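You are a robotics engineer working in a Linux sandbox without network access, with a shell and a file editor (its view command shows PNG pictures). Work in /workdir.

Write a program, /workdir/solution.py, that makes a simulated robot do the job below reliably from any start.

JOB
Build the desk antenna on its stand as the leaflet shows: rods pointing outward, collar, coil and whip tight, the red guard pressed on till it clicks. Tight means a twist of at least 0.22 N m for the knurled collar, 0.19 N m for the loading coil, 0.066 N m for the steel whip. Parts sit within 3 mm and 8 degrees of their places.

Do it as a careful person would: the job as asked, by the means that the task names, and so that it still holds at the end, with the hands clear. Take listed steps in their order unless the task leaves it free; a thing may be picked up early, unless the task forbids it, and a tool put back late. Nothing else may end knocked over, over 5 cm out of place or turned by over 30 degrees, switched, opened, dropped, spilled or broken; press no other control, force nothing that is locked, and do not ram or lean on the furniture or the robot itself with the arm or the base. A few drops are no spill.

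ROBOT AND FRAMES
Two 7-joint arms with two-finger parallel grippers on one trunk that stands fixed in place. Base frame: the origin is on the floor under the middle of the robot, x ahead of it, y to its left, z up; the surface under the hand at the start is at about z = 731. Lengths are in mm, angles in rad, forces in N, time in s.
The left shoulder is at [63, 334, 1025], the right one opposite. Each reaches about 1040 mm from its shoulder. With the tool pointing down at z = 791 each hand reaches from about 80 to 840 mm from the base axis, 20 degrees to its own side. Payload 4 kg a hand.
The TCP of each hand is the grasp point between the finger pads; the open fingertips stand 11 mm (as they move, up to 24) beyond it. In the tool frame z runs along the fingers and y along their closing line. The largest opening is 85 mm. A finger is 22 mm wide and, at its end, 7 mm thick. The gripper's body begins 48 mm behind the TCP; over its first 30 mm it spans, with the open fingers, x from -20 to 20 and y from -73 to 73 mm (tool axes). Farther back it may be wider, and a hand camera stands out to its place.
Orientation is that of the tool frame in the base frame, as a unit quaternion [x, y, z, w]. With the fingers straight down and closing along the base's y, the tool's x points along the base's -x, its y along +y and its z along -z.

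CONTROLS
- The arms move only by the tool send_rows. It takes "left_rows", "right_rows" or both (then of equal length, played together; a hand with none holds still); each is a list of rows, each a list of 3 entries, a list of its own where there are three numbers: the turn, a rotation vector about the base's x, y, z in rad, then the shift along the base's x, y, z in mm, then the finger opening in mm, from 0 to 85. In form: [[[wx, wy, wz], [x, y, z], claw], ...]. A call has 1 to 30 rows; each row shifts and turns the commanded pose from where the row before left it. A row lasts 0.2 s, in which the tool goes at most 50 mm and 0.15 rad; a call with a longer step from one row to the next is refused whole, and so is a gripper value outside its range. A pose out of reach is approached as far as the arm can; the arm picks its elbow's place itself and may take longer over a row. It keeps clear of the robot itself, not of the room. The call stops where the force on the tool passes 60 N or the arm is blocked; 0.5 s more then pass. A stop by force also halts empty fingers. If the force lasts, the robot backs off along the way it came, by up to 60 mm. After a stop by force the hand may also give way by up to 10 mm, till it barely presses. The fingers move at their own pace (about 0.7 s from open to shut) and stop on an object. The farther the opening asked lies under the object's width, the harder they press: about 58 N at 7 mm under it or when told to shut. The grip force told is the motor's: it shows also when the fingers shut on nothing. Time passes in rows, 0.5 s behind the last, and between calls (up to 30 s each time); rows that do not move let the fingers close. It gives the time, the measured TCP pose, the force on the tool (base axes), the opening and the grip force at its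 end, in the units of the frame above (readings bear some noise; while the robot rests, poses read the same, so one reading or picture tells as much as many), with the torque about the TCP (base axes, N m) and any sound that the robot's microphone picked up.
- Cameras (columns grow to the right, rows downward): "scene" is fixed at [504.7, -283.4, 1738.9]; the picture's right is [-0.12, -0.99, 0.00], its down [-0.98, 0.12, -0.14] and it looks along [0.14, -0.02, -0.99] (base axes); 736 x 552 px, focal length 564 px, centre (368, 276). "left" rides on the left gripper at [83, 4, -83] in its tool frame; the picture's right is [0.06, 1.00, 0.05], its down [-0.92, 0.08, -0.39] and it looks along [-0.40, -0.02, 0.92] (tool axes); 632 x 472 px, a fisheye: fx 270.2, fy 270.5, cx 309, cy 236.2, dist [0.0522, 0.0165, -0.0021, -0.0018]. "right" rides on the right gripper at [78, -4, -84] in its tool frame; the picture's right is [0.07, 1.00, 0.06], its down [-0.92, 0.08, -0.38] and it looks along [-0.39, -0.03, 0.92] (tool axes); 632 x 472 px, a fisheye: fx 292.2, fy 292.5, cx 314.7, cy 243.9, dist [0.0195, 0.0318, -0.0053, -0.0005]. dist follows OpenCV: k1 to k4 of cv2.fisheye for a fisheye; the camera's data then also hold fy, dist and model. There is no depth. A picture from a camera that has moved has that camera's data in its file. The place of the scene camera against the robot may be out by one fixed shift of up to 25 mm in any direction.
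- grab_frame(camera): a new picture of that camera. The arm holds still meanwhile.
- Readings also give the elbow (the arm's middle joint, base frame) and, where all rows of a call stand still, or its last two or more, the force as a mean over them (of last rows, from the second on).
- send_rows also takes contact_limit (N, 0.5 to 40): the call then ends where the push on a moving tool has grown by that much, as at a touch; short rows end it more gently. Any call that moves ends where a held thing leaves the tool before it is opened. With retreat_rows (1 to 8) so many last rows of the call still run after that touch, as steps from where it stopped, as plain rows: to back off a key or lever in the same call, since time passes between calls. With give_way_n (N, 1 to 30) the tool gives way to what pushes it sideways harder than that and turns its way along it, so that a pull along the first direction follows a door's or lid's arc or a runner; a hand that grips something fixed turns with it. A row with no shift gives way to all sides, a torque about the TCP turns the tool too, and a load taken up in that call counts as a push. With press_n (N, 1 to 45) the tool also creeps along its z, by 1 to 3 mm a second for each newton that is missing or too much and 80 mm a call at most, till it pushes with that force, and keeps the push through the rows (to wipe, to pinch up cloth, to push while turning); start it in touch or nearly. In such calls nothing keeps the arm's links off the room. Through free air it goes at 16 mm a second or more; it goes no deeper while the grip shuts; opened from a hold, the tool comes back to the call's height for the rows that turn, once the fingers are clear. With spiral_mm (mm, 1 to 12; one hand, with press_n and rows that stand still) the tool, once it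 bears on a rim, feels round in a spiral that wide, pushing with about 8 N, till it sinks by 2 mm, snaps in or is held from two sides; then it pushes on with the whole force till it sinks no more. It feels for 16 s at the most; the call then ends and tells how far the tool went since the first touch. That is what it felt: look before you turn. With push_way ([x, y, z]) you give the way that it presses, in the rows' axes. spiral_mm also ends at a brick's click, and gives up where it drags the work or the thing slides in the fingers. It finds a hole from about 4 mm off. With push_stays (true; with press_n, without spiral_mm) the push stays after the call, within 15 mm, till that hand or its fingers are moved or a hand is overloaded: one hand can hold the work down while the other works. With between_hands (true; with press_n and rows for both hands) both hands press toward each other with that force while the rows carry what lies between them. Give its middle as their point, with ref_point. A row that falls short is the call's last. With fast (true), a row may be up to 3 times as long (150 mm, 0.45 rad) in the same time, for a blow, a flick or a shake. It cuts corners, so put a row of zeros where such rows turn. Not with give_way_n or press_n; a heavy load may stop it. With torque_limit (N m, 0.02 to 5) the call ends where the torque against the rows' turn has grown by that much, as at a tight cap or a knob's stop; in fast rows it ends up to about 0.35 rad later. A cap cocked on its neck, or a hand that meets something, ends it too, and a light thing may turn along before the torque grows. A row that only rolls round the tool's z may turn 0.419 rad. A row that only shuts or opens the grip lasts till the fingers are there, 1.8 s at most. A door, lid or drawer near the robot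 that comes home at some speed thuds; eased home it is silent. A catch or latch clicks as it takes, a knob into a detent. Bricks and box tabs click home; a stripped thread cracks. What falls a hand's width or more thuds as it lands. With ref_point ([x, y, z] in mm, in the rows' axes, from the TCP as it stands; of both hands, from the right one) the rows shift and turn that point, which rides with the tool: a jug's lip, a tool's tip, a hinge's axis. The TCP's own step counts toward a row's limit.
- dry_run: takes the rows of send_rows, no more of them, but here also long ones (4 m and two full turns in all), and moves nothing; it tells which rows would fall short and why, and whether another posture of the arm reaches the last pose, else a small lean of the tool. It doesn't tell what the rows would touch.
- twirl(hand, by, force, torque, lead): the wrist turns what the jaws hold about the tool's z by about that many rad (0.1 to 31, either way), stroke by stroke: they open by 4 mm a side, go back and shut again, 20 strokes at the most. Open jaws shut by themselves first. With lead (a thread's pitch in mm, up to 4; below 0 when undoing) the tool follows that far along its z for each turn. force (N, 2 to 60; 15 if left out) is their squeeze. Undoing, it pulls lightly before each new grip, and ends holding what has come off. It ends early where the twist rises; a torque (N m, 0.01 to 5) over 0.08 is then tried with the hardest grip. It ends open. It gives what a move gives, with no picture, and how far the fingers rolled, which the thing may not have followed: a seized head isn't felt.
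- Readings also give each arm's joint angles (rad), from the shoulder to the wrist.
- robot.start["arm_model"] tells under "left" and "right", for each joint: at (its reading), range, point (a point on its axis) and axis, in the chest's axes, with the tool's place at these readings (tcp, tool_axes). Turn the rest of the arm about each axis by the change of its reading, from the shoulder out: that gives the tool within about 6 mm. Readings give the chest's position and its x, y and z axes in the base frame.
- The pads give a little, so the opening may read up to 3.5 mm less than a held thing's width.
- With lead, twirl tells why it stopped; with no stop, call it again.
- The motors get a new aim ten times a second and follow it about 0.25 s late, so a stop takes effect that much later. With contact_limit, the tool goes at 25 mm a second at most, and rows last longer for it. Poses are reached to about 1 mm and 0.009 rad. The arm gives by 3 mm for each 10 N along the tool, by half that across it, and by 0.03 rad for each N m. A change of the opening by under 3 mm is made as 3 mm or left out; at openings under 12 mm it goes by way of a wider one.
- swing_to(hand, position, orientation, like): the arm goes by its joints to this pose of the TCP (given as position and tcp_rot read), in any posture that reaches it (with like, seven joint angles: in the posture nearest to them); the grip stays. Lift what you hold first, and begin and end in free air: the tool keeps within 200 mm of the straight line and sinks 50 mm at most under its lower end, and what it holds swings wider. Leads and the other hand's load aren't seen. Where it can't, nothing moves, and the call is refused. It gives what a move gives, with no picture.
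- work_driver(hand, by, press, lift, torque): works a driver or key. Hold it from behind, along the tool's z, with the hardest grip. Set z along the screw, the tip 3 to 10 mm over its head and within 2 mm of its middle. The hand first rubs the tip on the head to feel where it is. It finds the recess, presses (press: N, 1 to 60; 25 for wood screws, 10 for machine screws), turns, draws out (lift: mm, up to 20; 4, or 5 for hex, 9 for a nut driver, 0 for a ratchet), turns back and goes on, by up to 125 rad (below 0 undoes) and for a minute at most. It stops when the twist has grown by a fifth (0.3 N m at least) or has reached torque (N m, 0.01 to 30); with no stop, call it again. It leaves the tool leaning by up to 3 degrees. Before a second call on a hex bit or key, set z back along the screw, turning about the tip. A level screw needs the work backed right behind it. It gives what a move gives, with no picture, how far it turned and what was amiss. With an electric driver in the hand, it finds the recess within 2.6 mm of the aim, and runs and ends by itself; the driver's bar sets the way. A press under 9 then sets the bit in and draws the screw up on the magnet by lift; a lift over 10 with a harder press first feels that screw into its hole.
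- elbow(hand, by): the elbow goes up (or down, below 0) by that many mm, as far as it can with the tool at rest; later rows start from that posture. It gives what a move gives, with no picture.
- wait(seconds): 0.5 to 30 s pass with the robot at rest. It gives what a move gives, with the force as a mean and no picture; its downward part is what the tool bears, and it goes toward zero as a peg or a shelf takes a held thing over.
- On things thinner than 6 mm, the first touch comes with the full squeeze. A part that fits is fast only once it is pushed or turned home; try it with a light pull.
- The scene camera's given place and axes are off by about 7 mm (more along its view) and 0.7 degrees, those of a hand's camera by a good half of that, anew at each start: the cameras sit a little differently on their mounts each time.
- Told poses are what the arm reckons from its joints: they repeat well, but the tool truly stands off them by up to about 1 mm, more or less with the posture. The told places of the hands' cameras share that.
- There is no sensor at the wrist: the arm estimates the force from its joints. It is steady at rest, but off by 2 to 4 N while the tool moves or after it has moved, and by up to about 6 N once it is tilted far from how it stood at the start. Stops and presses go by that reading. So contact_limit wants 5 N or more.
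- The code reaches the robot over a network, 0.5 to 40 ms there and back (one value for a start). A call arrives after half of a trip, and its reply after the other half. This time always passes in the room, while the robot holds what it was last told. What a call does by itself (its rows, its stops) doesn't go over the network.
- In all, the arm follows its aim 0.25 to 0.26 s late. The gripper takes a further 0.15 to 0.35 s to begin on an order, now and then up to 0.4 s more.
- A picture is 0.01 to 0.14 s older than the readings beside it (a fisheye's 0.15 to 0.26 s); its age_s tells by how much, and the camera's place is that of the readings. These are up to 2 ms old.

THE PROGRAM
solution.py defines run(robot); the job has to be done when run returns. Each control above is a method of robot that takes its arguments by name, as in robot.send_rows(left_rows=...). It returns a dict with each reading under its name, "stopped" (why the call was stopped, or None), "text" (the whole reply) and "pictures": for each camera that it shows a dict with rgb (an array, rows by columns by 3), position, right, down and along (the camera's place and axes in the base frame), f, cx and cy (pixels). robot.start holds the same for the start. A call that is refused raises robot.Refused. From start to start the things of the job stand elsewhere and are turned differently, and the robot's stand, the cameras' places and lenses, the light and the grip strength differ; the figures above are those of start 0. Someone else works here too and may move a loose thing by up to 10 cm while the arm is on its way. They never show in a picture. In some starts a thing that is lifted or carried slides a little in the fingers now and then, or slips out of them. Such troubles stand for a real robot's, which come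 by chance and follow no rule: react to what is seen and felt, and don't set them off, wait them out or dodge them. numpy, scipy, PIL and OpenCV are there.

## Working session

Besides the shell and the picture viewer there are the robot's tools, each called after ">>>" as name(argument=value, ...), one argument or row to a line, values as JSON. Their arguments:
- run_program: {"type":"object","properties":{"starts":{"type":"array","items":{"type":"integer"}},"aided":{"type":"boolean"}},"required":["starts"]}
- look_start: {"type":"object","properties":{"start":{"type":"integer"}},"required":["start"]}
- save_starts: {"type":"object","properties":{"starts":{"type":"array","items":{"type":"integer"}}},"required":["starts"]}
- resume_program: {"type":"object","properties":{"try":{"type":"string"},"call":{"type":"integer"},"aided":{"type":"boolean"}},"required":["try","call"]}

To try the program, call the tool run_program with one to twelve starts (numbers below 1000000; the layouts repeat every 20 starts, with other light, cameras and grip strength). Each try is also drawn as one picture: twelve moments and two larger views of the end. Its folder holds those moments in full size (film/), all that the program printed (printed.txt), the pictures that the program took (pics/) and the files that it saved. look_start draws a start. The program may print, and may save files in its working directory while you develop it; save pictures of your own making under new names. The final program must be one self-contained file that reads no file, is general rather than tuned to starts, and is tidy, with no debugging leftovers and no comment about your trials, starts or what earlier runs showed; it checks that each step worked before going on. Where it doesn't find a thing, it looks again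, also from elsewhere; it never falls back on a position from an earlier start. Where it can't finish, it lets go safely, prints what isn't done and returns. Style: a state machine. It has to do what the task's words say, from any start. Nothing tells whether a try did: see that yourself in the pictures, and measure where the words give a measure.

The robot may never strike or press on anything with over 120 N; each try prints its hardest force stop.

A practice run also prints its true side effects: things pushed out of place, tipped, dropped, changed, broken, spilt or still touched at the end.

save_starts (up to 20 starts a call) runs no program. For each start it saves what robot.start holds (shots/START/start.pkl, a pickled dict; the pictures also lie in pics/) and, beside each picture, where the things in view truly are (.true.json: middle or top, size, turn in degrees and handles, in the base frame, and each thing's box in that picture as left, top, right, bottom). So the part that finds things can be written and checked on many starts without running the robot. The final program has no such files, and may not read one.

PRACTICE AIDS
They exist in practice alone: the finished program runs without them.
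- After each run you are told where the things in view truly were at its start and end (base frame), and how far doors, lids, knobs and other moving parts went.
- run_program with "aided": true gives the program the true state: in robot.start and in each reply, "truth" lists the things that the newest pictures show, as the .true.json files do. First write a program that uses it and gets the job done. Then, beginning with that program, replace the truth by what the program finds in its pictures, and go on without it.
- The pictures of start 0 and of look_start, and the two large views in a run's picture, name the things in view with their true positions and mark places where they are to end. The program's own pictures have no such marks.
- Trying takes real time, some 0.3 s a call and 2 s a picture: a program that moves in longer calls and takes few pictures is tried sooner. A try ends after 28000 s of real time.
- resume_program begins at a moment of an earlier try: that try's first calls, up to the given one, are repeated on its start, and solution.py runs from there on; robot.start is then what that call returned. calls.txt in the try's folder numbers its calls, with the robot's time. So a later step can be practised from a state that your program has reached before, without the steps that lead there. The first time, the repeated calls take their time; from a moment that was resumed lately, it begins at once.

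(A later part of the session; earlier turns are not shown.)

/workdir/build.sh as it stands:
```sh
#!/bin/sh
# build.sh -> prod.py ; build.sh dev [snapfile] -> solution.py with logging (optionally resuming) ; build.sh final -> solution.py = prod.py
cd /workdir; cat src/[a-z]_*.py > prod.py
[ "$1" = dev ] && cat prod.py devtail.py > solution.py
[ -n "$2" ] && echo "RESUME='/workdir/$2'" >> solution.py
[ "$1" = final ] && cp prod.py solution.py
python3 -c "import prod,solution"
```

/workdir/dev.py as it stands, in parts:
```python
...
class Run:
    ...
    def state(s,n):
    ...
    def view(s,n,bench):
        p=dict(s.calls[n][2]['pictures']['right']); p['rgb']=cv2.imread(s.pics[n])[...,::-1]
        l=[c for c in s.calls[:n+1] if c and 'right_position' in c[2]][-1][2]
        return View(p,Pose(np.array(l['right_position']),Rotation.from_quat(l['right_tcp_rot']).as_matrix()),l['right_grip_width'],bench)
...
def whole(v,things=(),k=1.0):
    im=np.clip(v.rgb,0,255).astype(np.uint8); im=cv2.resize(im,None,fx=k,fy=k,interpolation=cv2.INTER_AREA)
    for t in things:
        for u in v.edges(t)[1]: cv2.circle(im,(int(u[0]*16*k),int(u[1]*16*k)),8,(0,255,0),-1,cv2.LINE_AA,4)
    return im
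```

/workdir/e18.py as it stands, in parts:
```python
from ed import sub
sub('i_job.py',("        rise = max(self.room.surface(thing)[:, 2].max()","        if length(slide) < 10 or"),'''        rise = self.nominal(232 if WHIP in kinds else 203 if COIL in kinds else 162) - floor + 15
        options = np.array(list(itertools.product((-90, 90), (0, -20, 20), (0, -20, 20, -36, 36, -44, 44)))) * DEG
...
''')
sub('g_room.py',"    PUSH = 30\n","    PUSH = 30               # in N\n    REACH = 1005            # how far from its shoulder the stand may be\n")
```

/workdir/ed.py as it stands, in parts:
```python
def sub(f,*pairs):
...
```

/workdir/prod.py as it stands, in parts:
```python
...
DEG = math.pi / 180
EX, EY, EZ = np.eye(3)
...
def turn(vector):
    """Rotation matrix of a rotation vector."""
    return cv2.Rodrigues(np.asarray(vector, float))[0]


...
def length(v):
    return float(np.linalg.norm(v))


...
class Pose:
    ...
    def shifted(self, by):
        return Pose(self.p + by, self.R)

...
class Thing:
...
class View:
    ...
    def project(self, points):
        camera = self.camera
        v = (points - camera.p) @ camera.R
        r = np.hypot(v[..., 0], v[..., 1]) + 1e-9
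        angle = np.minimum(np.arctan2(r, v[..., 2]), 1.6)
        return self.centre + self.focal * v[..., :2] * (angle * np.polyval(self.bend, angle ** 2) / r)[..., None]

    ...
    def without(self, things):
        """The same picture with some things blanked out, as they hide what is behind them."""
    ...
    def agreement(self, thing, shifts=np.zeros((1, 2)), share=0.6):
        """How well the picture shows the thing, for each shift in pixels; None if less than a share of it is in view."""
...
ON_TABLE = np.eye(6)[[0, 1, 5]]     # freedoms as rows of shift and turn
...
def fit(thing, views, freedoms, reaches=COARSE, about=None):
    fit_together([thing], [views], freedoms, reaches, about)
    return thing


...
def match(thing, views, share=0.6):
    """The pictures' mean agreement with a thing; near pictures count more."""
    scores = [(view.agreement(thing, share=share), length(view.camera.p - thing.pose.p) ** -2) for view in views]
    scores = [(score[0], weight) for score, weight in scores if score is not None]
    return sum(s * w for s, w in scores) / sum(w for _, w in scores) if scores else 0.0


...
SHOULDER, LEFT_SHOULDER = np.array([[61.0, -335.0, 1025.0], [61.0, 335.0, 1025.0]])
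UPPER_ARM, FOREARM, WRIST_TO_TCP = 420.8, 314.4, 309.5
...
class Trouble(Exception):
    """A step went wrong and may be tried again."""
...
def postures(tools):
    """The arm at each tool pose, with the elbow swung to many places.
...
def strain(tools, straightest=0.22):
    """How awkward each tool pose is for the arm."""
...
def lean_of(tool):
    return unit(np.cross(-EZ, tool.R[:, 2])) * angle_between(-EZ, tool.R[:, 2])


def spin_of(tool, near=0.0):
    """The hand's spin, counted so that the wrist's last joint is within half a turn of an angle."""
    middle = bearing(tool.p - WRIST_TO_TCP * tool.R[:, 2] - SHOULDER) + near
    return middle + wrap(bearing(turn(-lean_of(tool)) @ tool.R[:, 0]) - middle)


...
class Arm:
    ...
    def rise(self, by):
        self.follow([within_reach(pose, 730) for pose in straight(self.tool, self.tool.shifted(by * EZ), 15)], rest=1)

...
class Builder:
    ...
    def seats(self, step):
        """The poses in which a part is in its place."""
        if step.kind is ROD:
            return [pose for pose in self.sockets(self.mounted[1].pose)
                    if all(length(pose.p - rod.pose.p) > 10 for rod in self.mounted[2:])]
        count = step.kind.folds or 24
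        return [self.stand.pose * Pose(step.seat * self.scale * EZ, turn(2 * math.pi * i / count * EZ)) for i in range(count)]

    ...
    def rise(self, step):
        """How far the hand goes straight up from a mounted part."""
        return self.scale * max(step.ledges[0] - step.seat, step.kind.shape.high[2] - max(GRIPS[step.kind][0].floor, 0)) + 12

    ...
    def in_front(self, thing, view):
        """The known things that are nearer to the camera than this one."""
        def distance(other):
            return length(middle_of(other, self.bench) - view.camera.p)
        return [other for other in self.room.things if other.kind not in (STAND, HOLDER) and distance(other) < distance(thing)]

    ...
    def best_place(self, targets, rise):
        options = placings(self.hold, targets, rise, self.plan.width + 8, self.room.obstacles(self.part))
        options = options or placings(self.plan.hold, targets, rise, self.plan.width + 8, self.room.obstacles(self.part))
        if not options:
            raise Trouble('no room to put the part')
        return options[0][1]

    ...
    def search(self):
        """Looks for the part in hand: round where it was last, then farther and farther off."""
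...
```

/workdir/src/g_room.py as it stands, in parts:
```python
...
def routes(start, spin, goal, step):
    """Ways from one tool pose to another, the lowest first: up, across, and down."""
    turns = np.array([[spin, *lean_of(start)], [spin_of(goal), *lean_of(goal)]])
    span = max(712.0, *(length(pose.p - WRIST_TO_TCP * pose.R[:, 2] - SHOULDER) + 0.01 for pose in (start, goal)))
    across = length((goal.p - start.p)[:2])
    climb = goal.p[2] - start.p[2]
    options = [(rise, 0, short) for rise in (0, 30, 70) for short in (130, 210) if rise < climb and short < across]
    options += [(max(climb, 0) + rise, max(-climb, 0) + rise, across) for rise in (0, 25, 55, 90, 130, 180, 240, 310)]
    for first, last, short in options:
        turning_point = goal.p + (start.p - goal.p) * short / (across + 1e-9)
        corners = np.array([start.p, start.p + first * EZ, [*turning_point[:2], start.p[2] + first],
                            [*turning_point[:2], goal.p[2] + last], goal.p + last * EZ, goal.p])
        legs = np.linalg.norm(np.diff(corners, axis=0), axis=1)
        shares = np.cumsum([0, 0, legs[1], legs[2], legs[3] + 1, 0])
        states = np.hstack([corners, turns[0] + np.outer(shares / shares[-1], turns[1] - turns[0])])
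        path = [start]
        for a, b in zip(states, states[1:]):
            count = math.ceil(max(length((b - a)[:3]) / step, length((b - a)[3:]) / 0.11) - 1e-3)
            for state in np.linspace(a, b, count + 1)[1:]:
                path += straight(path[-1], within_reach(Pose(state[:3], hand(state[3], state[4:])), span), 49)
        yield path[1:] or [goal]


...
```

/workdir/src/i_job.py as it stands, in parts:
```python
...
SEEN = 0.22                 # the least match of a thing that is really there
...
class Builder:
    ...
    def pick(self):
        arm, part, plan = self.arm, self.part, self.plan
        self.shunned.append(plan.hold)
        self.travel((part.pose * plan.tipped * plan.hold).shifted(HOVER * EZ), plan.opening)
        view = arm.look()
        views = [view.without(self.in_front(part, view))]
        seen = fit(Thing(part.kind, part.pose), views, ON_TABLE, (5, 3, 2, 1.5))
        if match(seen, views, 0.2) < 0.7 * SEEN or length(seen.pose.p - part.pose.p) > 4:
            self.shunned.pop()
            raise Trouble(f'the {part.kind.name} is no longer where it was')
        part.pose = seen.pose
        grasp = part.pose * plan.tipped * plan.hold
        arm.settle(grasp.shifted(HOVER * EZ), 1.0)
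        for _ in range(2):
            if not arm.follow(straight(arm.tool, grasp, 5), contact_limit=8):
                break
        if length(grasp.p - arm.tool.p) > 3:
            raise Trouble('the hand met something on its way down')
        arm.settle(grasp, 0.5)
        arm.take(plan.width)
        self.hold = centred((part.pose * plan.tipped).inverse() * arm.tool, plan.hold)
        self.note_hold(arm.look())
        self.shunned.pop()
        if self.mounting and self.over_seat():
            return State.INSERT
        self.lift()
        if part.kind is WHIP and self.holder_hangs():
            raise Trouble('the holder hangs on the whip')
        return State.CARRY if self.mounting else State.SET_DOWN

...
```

```bash
cd /workdir; for r in 4 15 3; do echo == $r; grep -v '^  #' runs/027_start$r/log.txt | awk '/> choose guard/{f=1} f' | grep -v -e SLID -e look_alike -e locate_stand -e examine -e settle_pose| cut -c1-130 | sed 's/ cpu.*//' | head -24; done
```

```text
== 4
> choose guard call 794
= choose guard [ 767.1 -451.   736.3] mount=False cost 9.2 lean 35>35 open+16
> pick guard call 794
   match pick guard 0.6
> set_down guard call 805
= update_hold [7.1 0.4 0. ] guar[ 0.2  0.4 -6.3] y-119 t90
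= lower above -2.8 [ 543.1 -460.1  733.1]
> choose guard call 812
= choose guard [ 543.1 -460.1  735.9] mount=True cost 4.8 lean 25>65 open+16
> pick guard call 812
   match pick guard 0.64
> carry guard call 820
guard, carry: no free way for the arm
> recover guard call 876
> carry guard call 876
guard, carry: no free way for the arm
> recover guard call 932
> set_down guard call 932
= update_hold [0.2 0.  0. ] guar[-0.5 -0.5 -0.4] y-89 t90
= lower above 0.2 [ 542.  -461.6  736.1]
> choose guard call 940
= choose guard [ 542.  -461.6  735.9] mount=True cost 6.8 lean 5>85 open+16
> pick guard call 940
   match pick guard 0.66
== 15
> choose guard call 941
= choose guard [ 487.5 -525.9  747.9] mount=True cost 4.5 lean 30>60 open+16
> pick guard call 941
guard, pick: no free way for the arm
> recover guard call 1006
> search guard call 1008
= search [ 488.2 -525.2  747.3] up [10.  0.  0.] guar[0.6 0.4 0.3] y-53 t90
> choose guard call 1026
= choose guard [ 488.2 -525.2  747.3] mount=True cost 6.5 lean 10>80 open+16
> pick guard call 1026
   match pick guard 0.73
> carry guard call 1038
= update_hold [ 0.6 -0.   0.2] guar[ 0.1  0.5 -0.5] y-123 t0
> insert guard call 1048
= lower above 1.5 [ 674.1 -393.9 1026.7]
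> release guard call 1049
= release stan[ 0.6 -0.  -0.1] y-89 t0 coll[ 0.6 -0.  -0.7] y-69 t0 coil[ 0.6 -0.  -0.9] y70 t0 whip[ 0.6 -0.  -0.8] y179 t0
> check guard call 1051
> press guard call 1052
> check guard call 1074
guard: in place
> choose guard call 1075
= choose None
> withdraw guard call 1075
== 3
> choose guard call 808
= choose guard [ 498.3 -242.   750. ] mount=True cost 11.7 lean 0>90 open+16
> pick guard call 808
   match pick guard 0.0
guard, pick: the guard is no longer where it was
> recover guard call 812
> search guard call 814
= search [ 498.2 -241.9  749.7] up [10.  0.  0.] guar[ 0.6  0.4 -0.3] y168 t90
> choose guard call 830
= choose guard [ 498.2 -241.9  749.7] mount=True cost 12.6 lean 0>90 open+16
> pick guard call 830
   match pick guard 0.0
guard, pick: the guard is no longer where it was
> recover guard call 834
> search guard call 836
= search [ 498.4 -241.5  749.7] up [10. -0.  0.] guar[ 0.8  0.7 -0.3] y168 t90
> choose guard call 852
= choose guard [ 498.4 -241.5  749.7] mount=True cost 12.4 lean 0>90 open+16
> pick guard call 852
   match pick guard 0.89
> carry guard call 861
= update_hold [-0.9  0.   0.3] guar[0.1 1.5 0.4] y-82 t0
> insert guard call 872
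= lower above 2.4 [ 657.5 -252.8 1009.6]
```

```bash
cd /workdir && grep -h SHORT runs/02[67]*/log.txt | sed 's/.*(row [0-9]*: //; s/short by.*//' | sort | uniq -c | sort -rn | head; grep -c SHORT runs/02[67]*/log.txt | tr '\n' ' ' | sed 's/runs.//g; s/.log.txt//g'; echo; python3 - <<'E'
from dev import *
for name,n in (('027_start4',821),('027_start15',943)):
    R=Run(name); print(R.calls[n][2]['text'][:520]); print([c for c in R.calls[:n] if 'right_position' in c[2]][-1][2]['right_joint angles'])
    B=R.state(n); goal=(B.part.pose*B.plan.hold).shifted(45*EZ) if not B.hold else (B.best_place(B.seats(B.step),B.rise(B.step))*B.hold).shifted(20*EZ)
    _,j,u=postures([goal]); print(goal.p,lean_of(goal)/DEG,strain([goal]),j[:,u[:,0].argmin(),0],length(goal.p-WRIST_TO_TCP*goal.R[:,2]-SHOULDER))
R=Run('027_start3'); B=R.state(809); k=[i for i in R.pics if 808<i<=812][0]; v=R.view(k,B.bench); w=v.without(B.in_front(B.part,v)); print([t.kind.name for t in B.in_front(B.part,v)])
im=whole(v,[B.part]); im[w.clear==0]//=2; cv2.imwrite('v/a.png',im[...,::-1]); print(v.project(B.part.pose.p))
E
```

```text
    224 the arm would meet the other arm; 
    208 joint 6 at its end (1 is at the shoulder); 
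026_start0:192 026_start11:0 026_start12:0 026_start13:0 026_start14:0 026_start18:0 026_start2:0 026_start8:0 027_start14:0 027_start15:64 027_start16:0 027_start17:0 027_start18:0 027_start19:0 027_start3:0 027_start4:112 027_start7:64 027_start9:0 
right hand would fall short: row 8, 9 (row 8: joint 6 at its end (1 is at the shoulder); short by 6.0 mm and 0.0 rad; another posture of the arm reaches the last pose)
[-0.283, 1.052, -0.169, 1.035, 0.213, 1.499, 0.094]
[ 720.89 -280.05 1041.09] [-47.95 -43.78   0.  ] [0.] [1.09 1.06 1.28 1.43 0.07 0.64 1.28] 558.6096465519228
right hand would fall short: row 9, 10 (row 9: joint 6 at its end (1 is at the shoulder); short by 6.0 mm and 0.017 rad; another posture of the arm reaches the last pose)
[0.244, 0.475, 0.391, 1.239, 0.024, 1.072, -0.497]
[ 495.38 -536.43  813.64] [24.02 17.97 -0.  ] [0.] [0.55 1.   0.   1.14 0.18 1.49 0.31] 621.9896545561013
['hub', 'sleeve', 'collar', 'rod', 'rod', 'rod', 'rod', 'disc', 'insulator', 'whip', 'coil']
[316.3  283.61]
```

View /workdir/v/a.png

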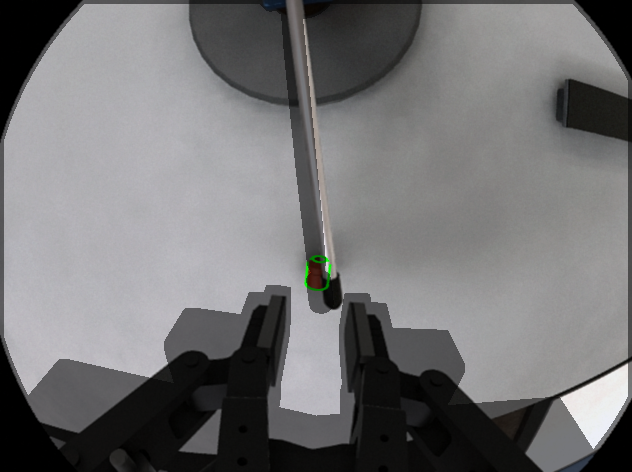

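```bash
cd /workdir && cat > t49.py <<'E'
from dev import *
import re
for name in ('026_start0','027_start7','027_start4','027_start15'):
    R=Run(name); ns=[n for n,c in enumerate(R.calls) if c[0]=='dry_run' and 'fall short' in c[2]['text']]
    for n in [n for n in ns if n-1 not in ns][:2]:
        c=R.calls[n]; side=list(c[1])[0][:-5]; prev=[x for x in R.calls[:n] if 'right_position' in x[2]][-1][2]
        st=re.findall(r'^> (\w+ \w+) call (\d+)',open(R.dir+'/log.txt').read(),re.M); st=[a for a,b in st if int(b)<n][-1]
        print(name,n,st,c[2]['text'][:230]); p=Pose(np.array(prev[side+'_position']),Rotation.from_quat(prev[side+'_tcp_rot']).as_matrix()); P=[p]
        for w,d,_ in c[1][side+'_rows']: P.append(Pose(P[-1].p+d,turn(np.array(w))@P[-1].R))
        k=int(re.search(r'row (\d+)',c[2]['text']).group(1)); _,j,u=postures(P)
        print('   left',prev['left_position'],prev['left_elbow'],'n',len(P)-1)
        for i in (0,k-1,k,len(P)-1): print('  ',i,P[i].p.round(),(lean_of(P[i])/DEG).round(),round(spin_of(P[i])/DEG),j[:,u[:,i].argmin(),i])
E
python3 t49.py
```

```text
026_start0 298 steady collar left hand would fall short: row 11, 12 (row 11: the arm would meet the other arm; short by 44.0 mm and 0.07 rad; another posture of the arm reaches the last pose)
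   left [469.9, 439.0, 1079.9] [104.1, 324.1, 1443.0] n 17
   0 [ 470.  439. 1080.] [ -0. -15.   0.] 10 [1.17 1.12 0.   0.09 0.25 1.82 0.92]
   10 [ 483.  -31. 1080.] [ 33. -40.   0.] 12 [0.56 0.04 0.   2.12 0.94 0.14 0.53]
   11 [ 484.  -79. 1080.] [ 37. -42.   0.] 12 [1.04 0.38 1.76 2.23 1.69 0.22 1.9 ]
   17 [ 486. -126.  844.] [ 40. -44.   0.] 12 [0.6  0.97 0.64 2.57 2.46 1.58 2.36]
026_start0 550 steady coil left hand would fall short: row 12, 13, 14, 15, 16, 17 (row 12: the arm would meet the other arm; short by 34.0 mm and 0.052 rad; another posture of the arm reaches the last pose)
   left [469.1, 440.7, 1080.6] [102.9, 326.2, 1442.9] n 17
   0 [ 469.  441. 1081.] [  0. -15.   0.] 10 [1.17 1.12 0.   0.09 0.25 1.81 0.93]
   11 [ 485.  -78. 1081.] [ 37. -42.   0.] 12 [1.04 0.38 1.76 2.23 1.69 0.22 1.9 ]
   12 [ 486. -126. 1081.] [ 40. -45.   0.] 12 [1.68 0.19 1.73 2.32 1.74 0.78 1.54]
   17 [ 486. -126.  844.] [ 40. -45.   0.] 12 [0.6  0.98 0.64 2.57 2.46 1.59 2.36]
027_start7 304 steady collar left hand would fall short: row 15 (row 15: the arm would meet the other arm; short by 9.0 mm and 0.017 rad; another posture of the arm reaches the last pose)
   left [470.7, 439.2, 1080.3] [102.0, 336.0, 1443.0] n 21
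   0 [ 471.  439. 1080.] [  0. -15.   0.] 10 [1.17 1.12 0.   0.09 0.24 1.82 0.92]
   14 [ 559. -192. 1080.] [  0. -66.   0.] 29 [0.59 0.12 0.   2.3  2.12 0.64 1.99]
   15 [ 565. -237. 1080.] [  0. -70.   0.] 30 [0.51 0.24 1.11 2.4  2.29 0.87 1.96]
   21 [ 565. -237.  833.] [  0. -70.   0.] 30 [0.02 1.19 0.53 2.51 2.77 1.84 2.31]
027_start4 821 carry guard right hand would fall short: row 8, 9 (row 8: joint 6 at its end (1 is at the shoulder); short by 6.0 mm and 0.0 rad; another posture of the arm reaches the last pose)
   left [469.9, 439.6, 1080.4] [108.0, 317.0, 1442.9] n 26
   0 [ 553. -461.  803.] [ 0. 25. -0.] 0 [0.2  1.04 0.   1.05 0.08 1.48 0.17]
   7 [ 553. -461. 1008.] [ 0. 25. -0.] 0 [0.2  0.87 0.   0.73 0.09 1.97 0.21]
   8 [ 553. -461. 1037.] [ 0. 25. -0.] 0 [0.2  0.87 0.   0.63 0.09 2.06 0.22]
   26 [ 721. -280. 1041.] [-48. -44.   0.] -48 [1.09 1.06 1.28 1.43 0.07 0.64 1.28]
027_start15 943 pick guard right hand would fall short: row 9, 10 (row 9: joint 6 at its end (1 is at the shoulder); short by 6.0 mm and 0.017 rad; another posture of the arm reaches the last pose)
   left [470.2, 439.2, 1080.4] [99.1, 339.0, 1443.9] n 16
   0 [ 671. -390. 1082.] [-13. -21.   0.] -32 [0.03 0.46 0.   1.23 0.26 1.09 0.67]
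   8 [ 531. -507. 1082.] [17. 10. -0.] -49 [0.46 0.7  0.   0.78 0.19 1.94 0.44]
   9 [ 513. -522. 1082.] [20. 14. -0.] -51 [0.51 0.76 0.   0.71 0.21 2.06 0.45]
   16 [ 495. -536.  814.] [24. 18. -0.] -53 [0.55 1.   0.   1.14 0.18 1.49 0.31]
```

```bash
cd /workdir && cat > e19.py <<'E'
from ed import sub
sub('g_room.py','''the lowest first: up, across, and down."""''','''the lowest first: up, across, and down. The hand turns on top, or all along."""''',
"    for first, last, short in options:","    for all_along, (first, last, short) in itertools.product((False, True), options):",
"np.cumsum([0, 0, legs[1], legs[2], legs[3] + 1, 0])","np.cumsum([0, all_along * legs[0], legs[1], legs[2], legs[3] + 1, all_along * legs[4]])")
sub('i_job.py',("        views = [view.without(self.in_front(part, view))]\n        seen = fit(","        grasp = part.pose * plan.tipped * plan.hold\n"),'''        view = view.without(self.in_front(part, view))
        if view.agreement(part, share=0.35) is not None:
            seen = fit(Thing(part.kind, part.pose), [view], ON_TABLE, (5, 3, 2, 1.5))
            if match(seen, [view], 0.2) < 0.7 * SEEN or length(seen.pose.p - part.pose.p) > 4:
                self.shunned.pop()
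                raise Trouble(f'the {part.kind.name} is no longer where it was')
            part.pose = seen.pose
''')
E
python3 e19.py && ./build.sh dev && cat > t50.py <<'E'
from dev import *
for name,n in (('027_start4',821),('027_start15',943)):
    R=Run(name); B=R.state(n)
    def can(path):
        _,j,u=postures(path); return np.where(u<0.8,j[5],9).min(0).max()<2.02
    B.arm.can_follow=can
    def fol(path,**k): print('path',len(path)); raise KeyError
    B.arm.follow=fol; B.arm.grip=lambda x:None
    try: (B.carry if B.hold else B.pick)()
    except KeyError: pass
E
python3 t50.py; cat v/o1.txt v/o2.txt | tr '|' '\n' | grep -c M; cat v/o1.txt v/o2.txt | tr '|' '\n' | grep -e FAIL -e LOOP; pkill -f t18.py
```

```text
path 21
path 13
143
 !>S80>FAIL(s18 r772 d105 g15) 
```

```bash
cd /workdir; ./build.sh dev; echo "DROPS={'whip':.8,'guard':.8,'coil':.6,'insulator':.7,'collar':.6,'disc':.6,'rod':.15,'hub':.3,'sleeve':.3}" >> solution.py; python3 -c "import solution"
```

```text
(no output)
```

>>> run_program(
  starts=[100,101,102,103,104,105,106,108,111,112],
  aided=true,
)

```text
start 100: the program ran to its end; ended at 1372 s after 2094 calls; force stops 0; side effects: none; picture: runs/028_start100/film.png
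truly, at the start (base frame, mm): antenna stand middle [607.0, -20.0, 817.0], turned 160.0 degrees; copper sleeve middle [654.0, -210.0, 759.0], turned 145.0 degrees; cross hub middle [564.0, -226.0, 741.0], turned -71.0 degrees; radial rod middle [721.0, -549.0, 746.0], turned 38.0 degrees; radial rod middle [801.0, -219.0, 745.0], turned 40.0 degrees; radial rod middle [568.0, -477.0, 745.0], turned -113.0 degrees; radial rod middle [840.0, -332.0, 745.0], turned -11.0 degrees; clamp disc middle [585.0, -338.0, 739.0], turned -58.0 degrees; insulator middle [680.0, -300.0, 741.0], turned -42.0 degrees; knurled collar middle [593.0, -138.0, 739.0], turned 111.0 degrees; loading coil middle [800.0, -422.0, 745.0], turned 120.0 degrees; steel whip middle [850.0, -550.0, 786.0], turned 113.0 degrees; tip guard middle [499.0, -486.0, 739.0], turned 145.0 degrees; training pack middle [647.0, 110.0, 773.0], turned -73.0 degrees; power supply middle [565.0, 244.0, 748.0], turned -55.0 degrees; training pack middle [690.0, 123.0, 773.0], turned -73.0 degrees
truly, at the end (base frame, mm): antenna stand middle [605.0, -18.0, 817.0], turned 160.0 degrees; copper sleeve middle [605.0, -18.0, 782.0], turned 155.0 degrees; cross hub middle [605.0, -17.0, 821.0], turned -21.0 degrees; radial rod middle [671.0, -43.0, 830.0], turned -21.0 degrees; radial rod middle [630.0, 49.0, 830.0], turned 69.0 degrees; radial rod middle [539.0, 9.0, 830.0], turned 158.0 degrees; radial rod middle [579.0, -84.0, 830.0], turned -111.0 degrees; clamp disc middle [605.0, -17.0, 851.0], turned 145.0 degrees; insulator middle [604.0, -18.0, 883.0], turned -22.0 degrees; knurled collar middle [605.0, -18.0, 866.0], turned -128.0 degrees; loading coil middle [605.0, -18.0, 919.0], turned -109.0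 degrees; steel whip middle [605.0, -18.0, 987.0], turned 49.0 degrees; tip guard middle [605.0, -18.0, 1034.0], turned -38.0 degrees; radial holder middle [745.0, -501.0, 741.0], turned -75.0 degrees; power supply middle [565.0, 244.0, 748.0], turned -55.0 degrees; capacitor middle [676.0, 260.0, 750.0], turned -46.0 degrees
The antenna is built.

start 101: the program ran to its end; ended at 1159 s after 7341 calls; force stops 0; side effects: none; picture: runs/028_start101/film.png
truly, at the start (base frame, mm): antenna stand middle [686.0, -423.0, 828.0], turned 10.0 degrees; copper sleeve middle [545.0, -357.0, 769.0], turned -114.0 degrees; cross hub middle [454.0, -204.0, 751.0], turned 26.0 degrees; radial rod middle [577.0, -766.0, 755.0], turned -81.0 degrees; radial rod middle [411.0, -673.0, 756.0], turned 24.0 degrees; radial rod middle [474.0, -885.0, 755.0], turned -117.0 degrees; radial rod middle [597.0, -560.0, 755.0], turned 115.0 degrees; clamp disc middle [690.0, -851.0, 749.0], turned -104.0 degrees; insulator middle [808.0, -226.0, 751.0], turned -4.0 degrees; knurled collar middle [640.0, -236.0, 749.0], turned 142.0 degrees; loading coil middle [557.0, -189.0, 755.0], turned 160.0 degrees; steel whip middle [678.0, -731.0, 797.0], turned -169.0 degrees; tip guard middle [447.0, -395.0, 749.0], turned -149.0 degrees; training pack middle [590.0, -13.0, 781.0], turned -119.0 degrees; training pack middle [628.0, -34.0, 781.0], turned -119.0 degrees; training pack middle [665.0, -54.0, 781.0], turned -119.0 degrees
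truly, at the end (base frame, mm): antenna stand middle [685.0, -422.0, 828.0], turned 9.0 degrees; copper sleeve middle [686.0, -422.0, 793.0], turned -107.0 degrees; cross hub middle [685.0, -422.0, 833.0], turned -172.0 degrees; radial rod middle [695.0, -493.0, 841.0], turned -82.0 degrees; radial rod middle [614.0, -433.0, 841.0], turned -172.0 degrees; radial rod middle [757.0, -412.0, 841.0], turned 8.0 degrees; radial rod middle [676.0, -351.0, 841.0], turned 98.0 degrees; clamp disc middle [685.0, -421.0, 863.0], turned -5.0 degrees; insulator middle [687.0, -274.0, 751.0], turned -57.0 degrees; knurled collar middle [685.0, -422.0, 878.0], turned 60.0 degrees; loading coil middle [557.0, -189.0, 755.0], turned 160.0 degrees; steel whip middle [678.0, -731.0, 797.0], turned -169.0 degrees; tip guard middle [447.0, -395.0, 749.0], turned -149.0 degrees; radial holder middle [489.0, -652.0, 751.0], turned -146.0 degrees; whip holder middle [678.0, -731.0, 751.0], turned -101.0 degrees
Stopped: no free way for the arm. Not done: insulator, coil, whip, guard

start 102: the program ran to its end; ended at 1782 s after 1199 calls; force stops 0; side effects: none; picture: runs/028_start102/film.png
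truly, at the start (base frame, mm): antenna stand middle [497.0, -319.0, 806.0], turned 178.0 degrees; copper sleeve middle [466.0, -523.0, 755.0], turned 121.0 degrees; cross hub middle [782.0, -212.0, 739.0], turned -100.0 degrees; radial rod middle [603.0, -500.0, 742.0], turned -171.0 degrees; radial rod middle [743.0, -574.0, 742.0], turned -87.0 degrees; radial rod middle [650.0, -596.0, 742.0], turned 46.0 degrees; radial rod middle [744.0, -337.0, 742.0], turned -139.0 degrees; clamp disc middle [449.0, -93.0, 737.0], turned -161.0 degrees; insulator middle [777.0, -31.0, 739.0], turned -16.0 degrees; knurled collar middle [554.0, -122.0, 737.0], turned -38.0 degrees; loading coil middle [483.0, -189.0, 742.0], turned 50.0 degrees; steel whip middle [812.0, -543.0, 779.0], turned 62.0 degrees; tip guard middle [698.0, -533.0, 737.0], turned 86.0 degrees; radial holder middle [524.0, -556.0, 739.0], turned -93.0 degrees; training pack middle [597.0, 91.0, 773.0], turned -112.0 degrees; training pack middle [640.0, 74.0, 773.0], turned -112.0 degrees
truly, at the end (base frame, mm): antenna stand middle [497.0, -314.0, 806.0], turned -179.0 degrees; copper sleeve middle [497.0, -314.0, 775.0], turned -126.0 degrees; cross hub middle [498.0, -314.0, 810.0], turned 0.0 degrees; radial rod middle [497.0, -377.0, 818.0], turned -91.0 degrees; radial rod middle [435.0, -314.0, 818.0], turned -180.0 degrees; radial rod middle [561.0, -315.0, 818.0], turned 0.0 degrees; radial rod middle [498.0, -251.0, 818.0], turned 90.0 degrees; clamp disc middle [497.0, -315.0, 836.0], turned 17.0 degrees; insulator middle [497.0, -314.0, 865.0], turned -50.0 degrees; knurled collar middle [497.0, -314.0, 850.0], turned 19.0 degrees; loading coil middle [497.0, -314.0, 897.0], turned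 -116.0 degrees; steel whip middle [497.0, -314.0, 957.0], turned 114.0 degrees; tip guard middle [497.0, -314.0, 999.0], turned 16.0 degrees; radial holder middle [524.0, -556.0, 739.0], turned -93.0 degrees; cooling fan middle [602.0, 299.0, 750.0], turned -124.0 degrees; power supply middle [469.0, 228.0, 748.0], turned -85.0 degrees
The antenna is built.

start 103: the program ran to its end; ended at 198 s after 1644 calls; force stops 0; side effects: none; picture: runs/028_start103/film.png
truly, at the start (base frame, mm): antenna stand middle [658.0, -255.0, 820.0], turned -179.0 degrees; copper sleeve middle [690.0, -416.0, 768.0], turned -163.0 degrees; cross hub middle [446.0, -309.0, 752.0], turned 127.0 degrees; radial rod middle [510.0, -130.0, 756.0], turned -176.0 degrees; radial rod middle [747.0, -631.0, 756.0], turned 160.0 degrees; radial rod middle [591.0, -643.0, 756.0], turned -73.0 degrees; radial rod middle [799.0, -368.0, 756.0], turned 8.0 degrees; clamp disc middle [368.0, -67.0, 750.0], turned 147.0 degrees; insulator middle [737.0, 71.0, 752.0], turned 84.0 degrees; knurled collar middle [685.0, -2.0, 750.0], turned 169.0 degrees; loading coil middle [777.0, -152.0, 756.0], turned -171.0 degrees; steel whip middle [768.0, -568.0, 793.0], turned -152.0 degrees; tip guard middle [506.0, -244.0, 750.0], turned 168.0 degrees; training pack middle [556.0, 120.0, 786.0], turned -72.0 degrees; training pack middle [600.0, 134.0, 786.0], turned -72.0 degrees; training pack middle [643.0, 148.0, 786.0], turned -72.0 degrees
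truly, at the end (base frame, mm): antenna stand middle [658.0, -255.0, 820.0], turned -179.0 degrees; copper sleeve middle [690.0, -416.0, 768.0], turned -163.0 degrees; cross hub middle [446.0, -309.0, 752.0], turned 127.0 degrees; radial rod middle [510.0, -130.0, 756.0], turned -176.0 degrees; radial rod middle [747.0, -631.0, 756.0], turned 160.0 degrees; radial rod middle [591.0, -643.0, 756.0], turned -73.0 degrees; radial rod middle [799.0, -368.0, 756.0], turned 8.0 degrees; clamp disc middle [368.0, -67.0, 750.0], turned 147.0 degrees; insulator middle [737.0, 71.0, 752.0], turned 84.0 degrees; knurled collar middle [685.0, -2.0, 750.0], turned 169.0 degrees; loading coil middle [777.0, -152.0, 756.0], turned -171.0 degrees; steel whip middle [768.0, -568.0, 793.0], turned -152.0 degrees; tip guard middle [506.0, -244.0, 750.0], turned 168.0 degrees; training pack middle [556.0, 120.0, 786.0], turned -72.0 degrees; training pack middle [600.0, 134.0, 786.0], turned -72.0 degrees; training pack middle [643.0, 148.0, 786.0], turned -72.0 degrees
Stopped: no free way for the arm. Not done: sleeve, hub, rod, rod, rod, rod, disc, collar, insulator, coil, whip, guard

start 104: the program ran to its end; ended at 2182 s after 1509 calls; force stops 0; side effects: none; picture: runs/028_start104/film.png
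truly, at the start (base frame, mm): antenna stand middle [740.0, -297.0, 811.0], turned 104.0 degrees; copper sleeve middle [641.0, -142.0, 756.0], turned 176.0 degrees; cross hub middle [485.0, -155.0, 738.0], turned -79.0 degrees; radial rod middle [589.0, -302.0, 742.0], turned 107.0 degrees; radial rod middle [702.0, -219.0, 742.0], turned -168.0 degrees; radial rod middle [399.0, -432.0, 742.0], turned -154.0 degrees; radial rod middle [467.0, -331.0, 742.0], turned 106.0 degrees; clamp disc middle [759.0, -83.0, 736.0], turned -117.0 degrees; insulator middle [852.0, -408.0, 738.0], turned -72.0 degrees; knurled collar middle [550.0, -182.0, 736.0], turned -36.0 degrees; loading coil middle [645.0, 35.0, 742.0], turned 161.0 degrees; steel whip middle [707.0, -605.0, 782.0], turned -87.0 degrees; tip guard middle [762.0, -443.0, 736.0], turned 123.0 degrees; training pack middle [560.0, 117.0, 774.0], turned -73.0 degrees; training pack middle [607.0, 131.0, 774.0], turned -73.0 degrees; radial holder middle [659.0, -492.0, 739.0], turned -123.0 degrees
truly, at the end (base frame, mm): 
The antenna is built.

start 105: the program ran to its end; ended at 1448 s after 958 calls; force stops 0; side effects: none; picture: runs/028_start105/film.png
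truly, at the start (base frame, mm): antenna stand middle [674.0, -459.0, 816.0], turned -34.0 degrees; copper sleeve middle [537.0, -391.0, 765.0], turned -16.0 degrees; cross hub middle [674.0, -252.0, 749.0], turned 88.0 degrees; radial rod middle [549.0, -237.0, 752.0], turned 7.0 degrees; radial rod middle [459.0, -458.0, 752.0], turned -131.0 degrees; radial rod middle [673.0, -712.0, 752.0], turned 175.0 degrees; radial rod middle [335.0, -704.0, 752.0], turned -134.0 degrees; clamp disc middle [417.0, -140.0, 747.0], turned 98.0 degrees; insulator middle [743.0, -157.0, 749.0], turned 169.0 degrees; knurled collar middle [536.0, -162.0, 747.0], turned 165.0 degrees; loading coil middle [738.0, -336.0, 752.0], turned -85.0 degrees; steel whip middle [741.0, -593.0, 789.0], turned -31.0 degrees; tip guard middle [528.0, -324.0, 747.0], turned 82.0 degrees; training pack middle [594.0, -39.0, 784.0], turned -75.0 degrees; radial holder middle [506.0, -628.0, 749.0], turned -83.0 degrees; training pack middle [640.0, -27.0, 784.0], turned -75.0 degrees
truly, at the end (base frame, mm): antenna stand middle [673.0, -452.0, 816.0], turned -35.0 degrees; copper sleeve middle [673.0, -452.0, 785.0], turned -21.0 degrees; cross hub middle [673.0, -453.0, 820.0], turned 55.0 degrees; radial rod middle [709.0, -402.0, 828.0], turned 55.0 degrees; radial rod middle [622.0, -416.0, 827.0], turned 145.0 degrees; radial rod middle [724.0, -489.0, 828.0], turned -35.0 degrees; radial rod middle [637.0, -504.0, 827.0], turned -126.0 degrees; clamp disc middle [672.0, -453.0, 846.0], turned -97.0 degrees; insulator middle [673.0, -453.0, 874.0], turned 71.0 degrees; knurled collar middle [672.0, -452.0, 859.0], turned 91.0 degrees; loading coil middle [672.0, -452.0, 907.0], turned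 151.0 degrees; steel whip middle [672.0, -452.0, 967.0], turned -2.0 degrees; tip guard middle [672.0, -452.0, 1009.0], turned -151.0 degrees; radial holder middle [506.0, -628.0, 749.0], turned -83.0 degrees; whip holder middle [741.0, -593.0, 749.0], turned -68.0 degrees; cooling fan middle [644.0, 207.0, 760.0], turned -121.0 degrees
The antenna is built.

start 106: the program ran to its end; ended at 1535 s after 980 calls; force stops 0; side effects: none; picture: runs/028_start106/film.png
truly, at the start (base frame, mm): antenna stand middle [562.0, -307.0, 820.0], turned -26.0 degrees; copper sleeve middle [644.0, 29.0, 767.0], turned -30.0 degrees; cross hub middle [434.0, -276.0, 751.0], turned 89.0 degrees; radial rod middle [669.0, -410.0, 754.0], turned -86.0 degrees; radial rod middle [492.0, -412.0, 754.0], turned 180.0 degrees; radial rod middle [713.0, -405.0, 754.0], turned -77.0 degrees; radial rod middle [617.0, -568.0, 754.0], turned 129.0 degrees; clamp disc middle [665.0, -128.0, 749.0], turned -152.0 degrees; insulator middle [556.0, -160.0, 751.0], turned -165.0 degrees; knurled collar middle [375.0, -116.0, 749.0], turned -48.0 degrees; loading coil middle [701.0, -267.0, 754.0], turned -168.0 degrees; steel whip middle [744.0, -552.0, 792.0], turned -51.0 degrees; tip guard middle [438.0, -470.0, 749.0], turned -168.0 degrees; radial holder middle [540.0, -528.0, 751.0], turned -84.0 degrees; training pack middle [527.0, 18.0, 783.0], turned -44.0 degrees; training pack middle [558.0, 49.0, 783.0], turned -44.0 degrees
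truly, at the end (base frame, mm): antenna stand middle [561.0, -302.0, 820.0], turned -25.0 degrees; copper sleeve middle [562.0, -302.0, 788.0], turned 112.0 degrees; cross hub middle [562.0, -301.0, 824.0], turned -114.0 degrees; radial rod middle [588.0, -242.0, 832.0], turned 67.0 degrees; radial rod middle [621.0, -328.0, 832.0], turned -25.0 degrees; radial rod middle [535.0, -360.0, 832.0], turned -114.0 degrees; radial rod middle [503.0, -275.0, 832.0], turned 156.0 degrees; clamp disc middle [562.0, -302.0, 851.0], turned 50.0 degrees; insulator middle [560.0, -301.0, 880.0], turned 145.0 degrees; knurled collar middle [561.0, -302.0, 864.0], turned 59.0 degrees; loading coil middle [561.0, -302.0, 913.0], turned -11.0 degrees; steel whip middle [561.0, -302.0, 975.0], turned 129.0 degrees; tip guard middle [561.0, -302.0, 1018.0], turned 19.0 degrees; radial holder middle [540.0, -528.0, 751.0], turned -84.0 degrees; cooling fan middle [540.0, 298.0, 761.0], turned -87.0 degrees; power supply middle [440.0, 249.0, 760.0], turned -75.0 degrees
The antenna is built.

start 108: the program ran to its end; ended at 1757 s after 1172 calls; force stops 0; side effects: none; picture: runs/028_start108/film.png
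truly, at the start (base frame, mm): antenna stand middle [710.0, -550.0, 817.0], turned -93.0 degrees; copper sleeve middle [662.0, -346.0, 766.0], turned -50.0 degrees; cross hub middle [695.0, -183.0, 751.0], turned 132.0 degrees; radial rod middle [516.0, -693.0, 754.0], turned -110.0 degrees; radial rod middle [578.0, -453.0, 754.0], turned -90.0 degrees; radial rod middle [354.0, -603.0, 754.0], turned -137.0 degrees; radial rod middle [448.0, -383.0, 754.0], turned -119.0 degrees; clamp disc middle [495.0, -216.0, 749.0], turned -109.0 degrees; insulator middle [576.0, -363.0, 751.0], turned 5.0 degrees; knurled collar middle [530.0, -153.0, 749.0], turned -155.0 degrees; loading coil middle [511.0, -387.0, 754.0], turned 90.0 degrees; steel whip middle [689.0, -729.0, 791.0], turned -61.0 degrees; tip guard middle [685.0, -428.0, 749.0], turned -84.0 degrees; radial holder middle [468.0, -634.0, 751.0], turned -94.0 degrees; training pack middle [642.0, -92.0, 785.0], turned -59.0 degrees; power supply middle [536.0, 155.0, 760.0], turned -91.0 degrees
truly, at the end (base frame, mm): antenna stand middle [619.0, -428.0, 817.0], turned -92.0 degrees; copper sleeve middle [620.0, -428.0, 787.0], turned -36.0 degrees; cross hub middle [619.0, -428.0, 821.0], turned 86.0 degrees; radial rod middle [681.0, -432.0, 828.0], turned -4.0 degrees; radial rod middle [557.0, -423.0, 828.0], turned 176.0 degrees; radial rod middle [614.0, -489.0, 828.0], turned -94.0 degrees; radial rod middle [623.0, -365.0, 828.0], turned 86.0 degrees; clamp disc middle [619.0, -427.0, 847.0], turned 125.0 degrees; insulator middle [619.0, -428.0, 875.0], turned -134.0 degrees; knurled collar middle [619.0, -428.0, 860.0], turned 9.0 degrees; loading coil middle [619.0, -428.0, 907.0],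 turned -126.0 degrees; steel whip middle [620.0, -428.0, 966.0], turned 129.0 degrees; tip guard middle [620.0, -428.0, 1007.0], turned 98.0 degrees; radial holder middle [468.0, -634.0, 751.0], turned -94.0 degrees; whip holder middle [689.0, -729.0, 751.0], turned -87.0 degrees; power supply middle [536.0, 155.0, 760.0], turned -91.0 degrees
The antenna is built.

start 111: the program ran to its end; ended at 1575 s after 995 calls; force stops 0; side effects: ant insulator on the floor; picture: runs/028_start111/film.png
truly, at the start (base frame, mm): antenna stand middle [679.0, -483.0, 827.0], turned 177.0 degrees; copper sleeve middle [494.0, -519.0, 769.0], turned -102.0 degrees; cross hub middle [624.0, -173.0, 751.0], turned -154.0 degrees; radial rod middle [498.0, -280.0, 755.0], turned 76.0 degrees; radial rod middle [343.0, -717.0, 755.0], turned -92.0 degrees; radial rod middle [299.0, -566.0, 755.0], turned 176.0 degrees; radial rod middle [651.0, -686.0, 755.0], turned -115.0 degrees; clamp disc middle [682.0, -307.0, 748.0], turned -73.0 degrees; insulator middle [573.0, -297.0, 751.0], turned 156.0 degrees; knurled collar middle [722.0, -379.0, 748.0], turned -34.0 degrees; loading coil middle [603.0, -384.0, 755.0], turned -2.0 degrees; steel whip middle [576.0, -754.0, 797.0], turned -151.0 degrees; tip guard middle [729.0, -655.0, 748.0], turned 2.0 degrees; training pack middle [628.0, -14.0, 782.0], turned -111.0 degrees; training pack middle [669.0, -29.0, 782.0], turned -111.0 degrees; training pack middle [710.0, -45.0, 782.0], turned -111.0 degrees
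truly, at the end (base frame, mm): antenna stand middle [659.0, -464.0, 827.0], turned 174.0 degrees; copper sleeve middle [658.0, -463.0, 792.0], turned -64.0 degrees; cross hub middle [658.0, -463.0, 832.0], turned -5.0 degrees; radial rod middle [652.0, -534.0, 840.0], turned -95.0 degrees; radial rod middle [665.0, -392.0, 841.0], turned 85.0 degrees; radial rod middle [730.0, -470.0, 840.0], turned -6.0 degrees; radial rod middle [587.0, -456.0, 840.0], turned 175.0 degrees; clamp disc middle [659.0, -463.0, 862.0], turned 26.0 degrees; insulator middle [30.0, -1190.0, 16.0], turned 22.0 degrees; knurled collar middle [659.0, -464.0, 877.0], turned -107.0 degrees; loading coil middle [436.0, -161.0, 768.0], turned -90.0 degrees; steel whip middle [576.0, -754.0, 797.0], turned -151.0 degrees; tip guard middle [456.0, -601.0, 748.0], turned -31.0 degrees; radial holder middle [515.0, -693.0, 751.0], turned -161.0 degrees; whip holder middle [576.0, -754.0, 751.0], turned -84.0 degrees
Stopped: the insulator was not found. Not done: insulator, coil, whip, guard

start 112: the program ran to its end; ended at 1764 s after 1503 calls; force stops 1, the hardest at 87 N; side effects: none; picture: runs/028_start112/film.png
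truly, at the start (base frame, mm): antenna stand middle [602.0, -389.0, 814.0], turned -84.0 degrees; copper sleeve middle [470.0, -255.0, 760.0], turned -74.0 degrees; cross hub middle [731.0, -177.0, 744.0], turned 16.0 degrees; radial rod middle [767.0, -402.0, 748.0], turned 59.0 degrees; radial rod middle [515.0, -575.0, 748.0], turned 103.0 degrees; radial rod middle [386.0, -352.0, 748.0], turned 117.0 degrees; radial rod middle [588.0, -749.0, 748.0], turned -113.0 degrees; clamp disc middle [511.0, -141.0, 742.0], turned -61.0 degrees; insulator middle [551.0, -249.0, 744.0], turned 166.0 degrees; knurled collar middle [746.0, -115.0, 742.0], turned -161.0 degrees; loading coil middle [701.0, -622.0, 748.0], turned -80.0 degrees; steel whip middle [752.0, -598.0, 786.0], turned 118.0 degrees; tip guard middle [680.0, -126.0, 742.0], turned -69.0 degrees; radial holder middle [544.0, -584.0, 744.0], turned -49.0 degrees; training pack middle [646.0, 86.0, 778.0], turned -141.0 degrees; training pack middle [675.0, 50.0, 778.0], turned -141.0 degrees
truly, at the end (base frame, mm): antenna stand middle [598.0, -388.0, 814.0], turned -81.0 degrees; copper sleeve middle [597.0, -388.0, 782.0], turned 83.0 degrees; cross hub middle [598.0, -389.0, 818.0], turned 8.0 degrees; radial rod middle [663.0, -380.0, 826.0], turned 8.0 degrees; radial rod middle [606.0, -454.0, 826.0], turned -83.0 degrees; radial rod middle [533.0, -398.0, 826.0], turned -172.0 degrees; radial rod middle [589.0, -324.0, 826.0], turned 98.0 degrees; clamp disc middle [597.0, -389.0, 846.0], turned -103.0 degrees; insulator middle [598.0, -389.0, 875.0], turned -176.0 degrees; knurled collar middle [598.0, -388.0, 859.0], turned -97.0 degrees; loading coil middle [598.0, -388.0, 909.0],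 turned -130.0 degrees; steel whip middle [598.0, -388.0, 971.0], turned 95.0 degrees; tip guard middle [598.0, -388.0, 1015.0], turned 135.0 degrees; radial holder middle [544.0, -584.0, 744.0], turned -49.0 degrees; power supply middle [514.0, 159.0, 752.0], turned -137.0 degrees
The antenna is built.
```

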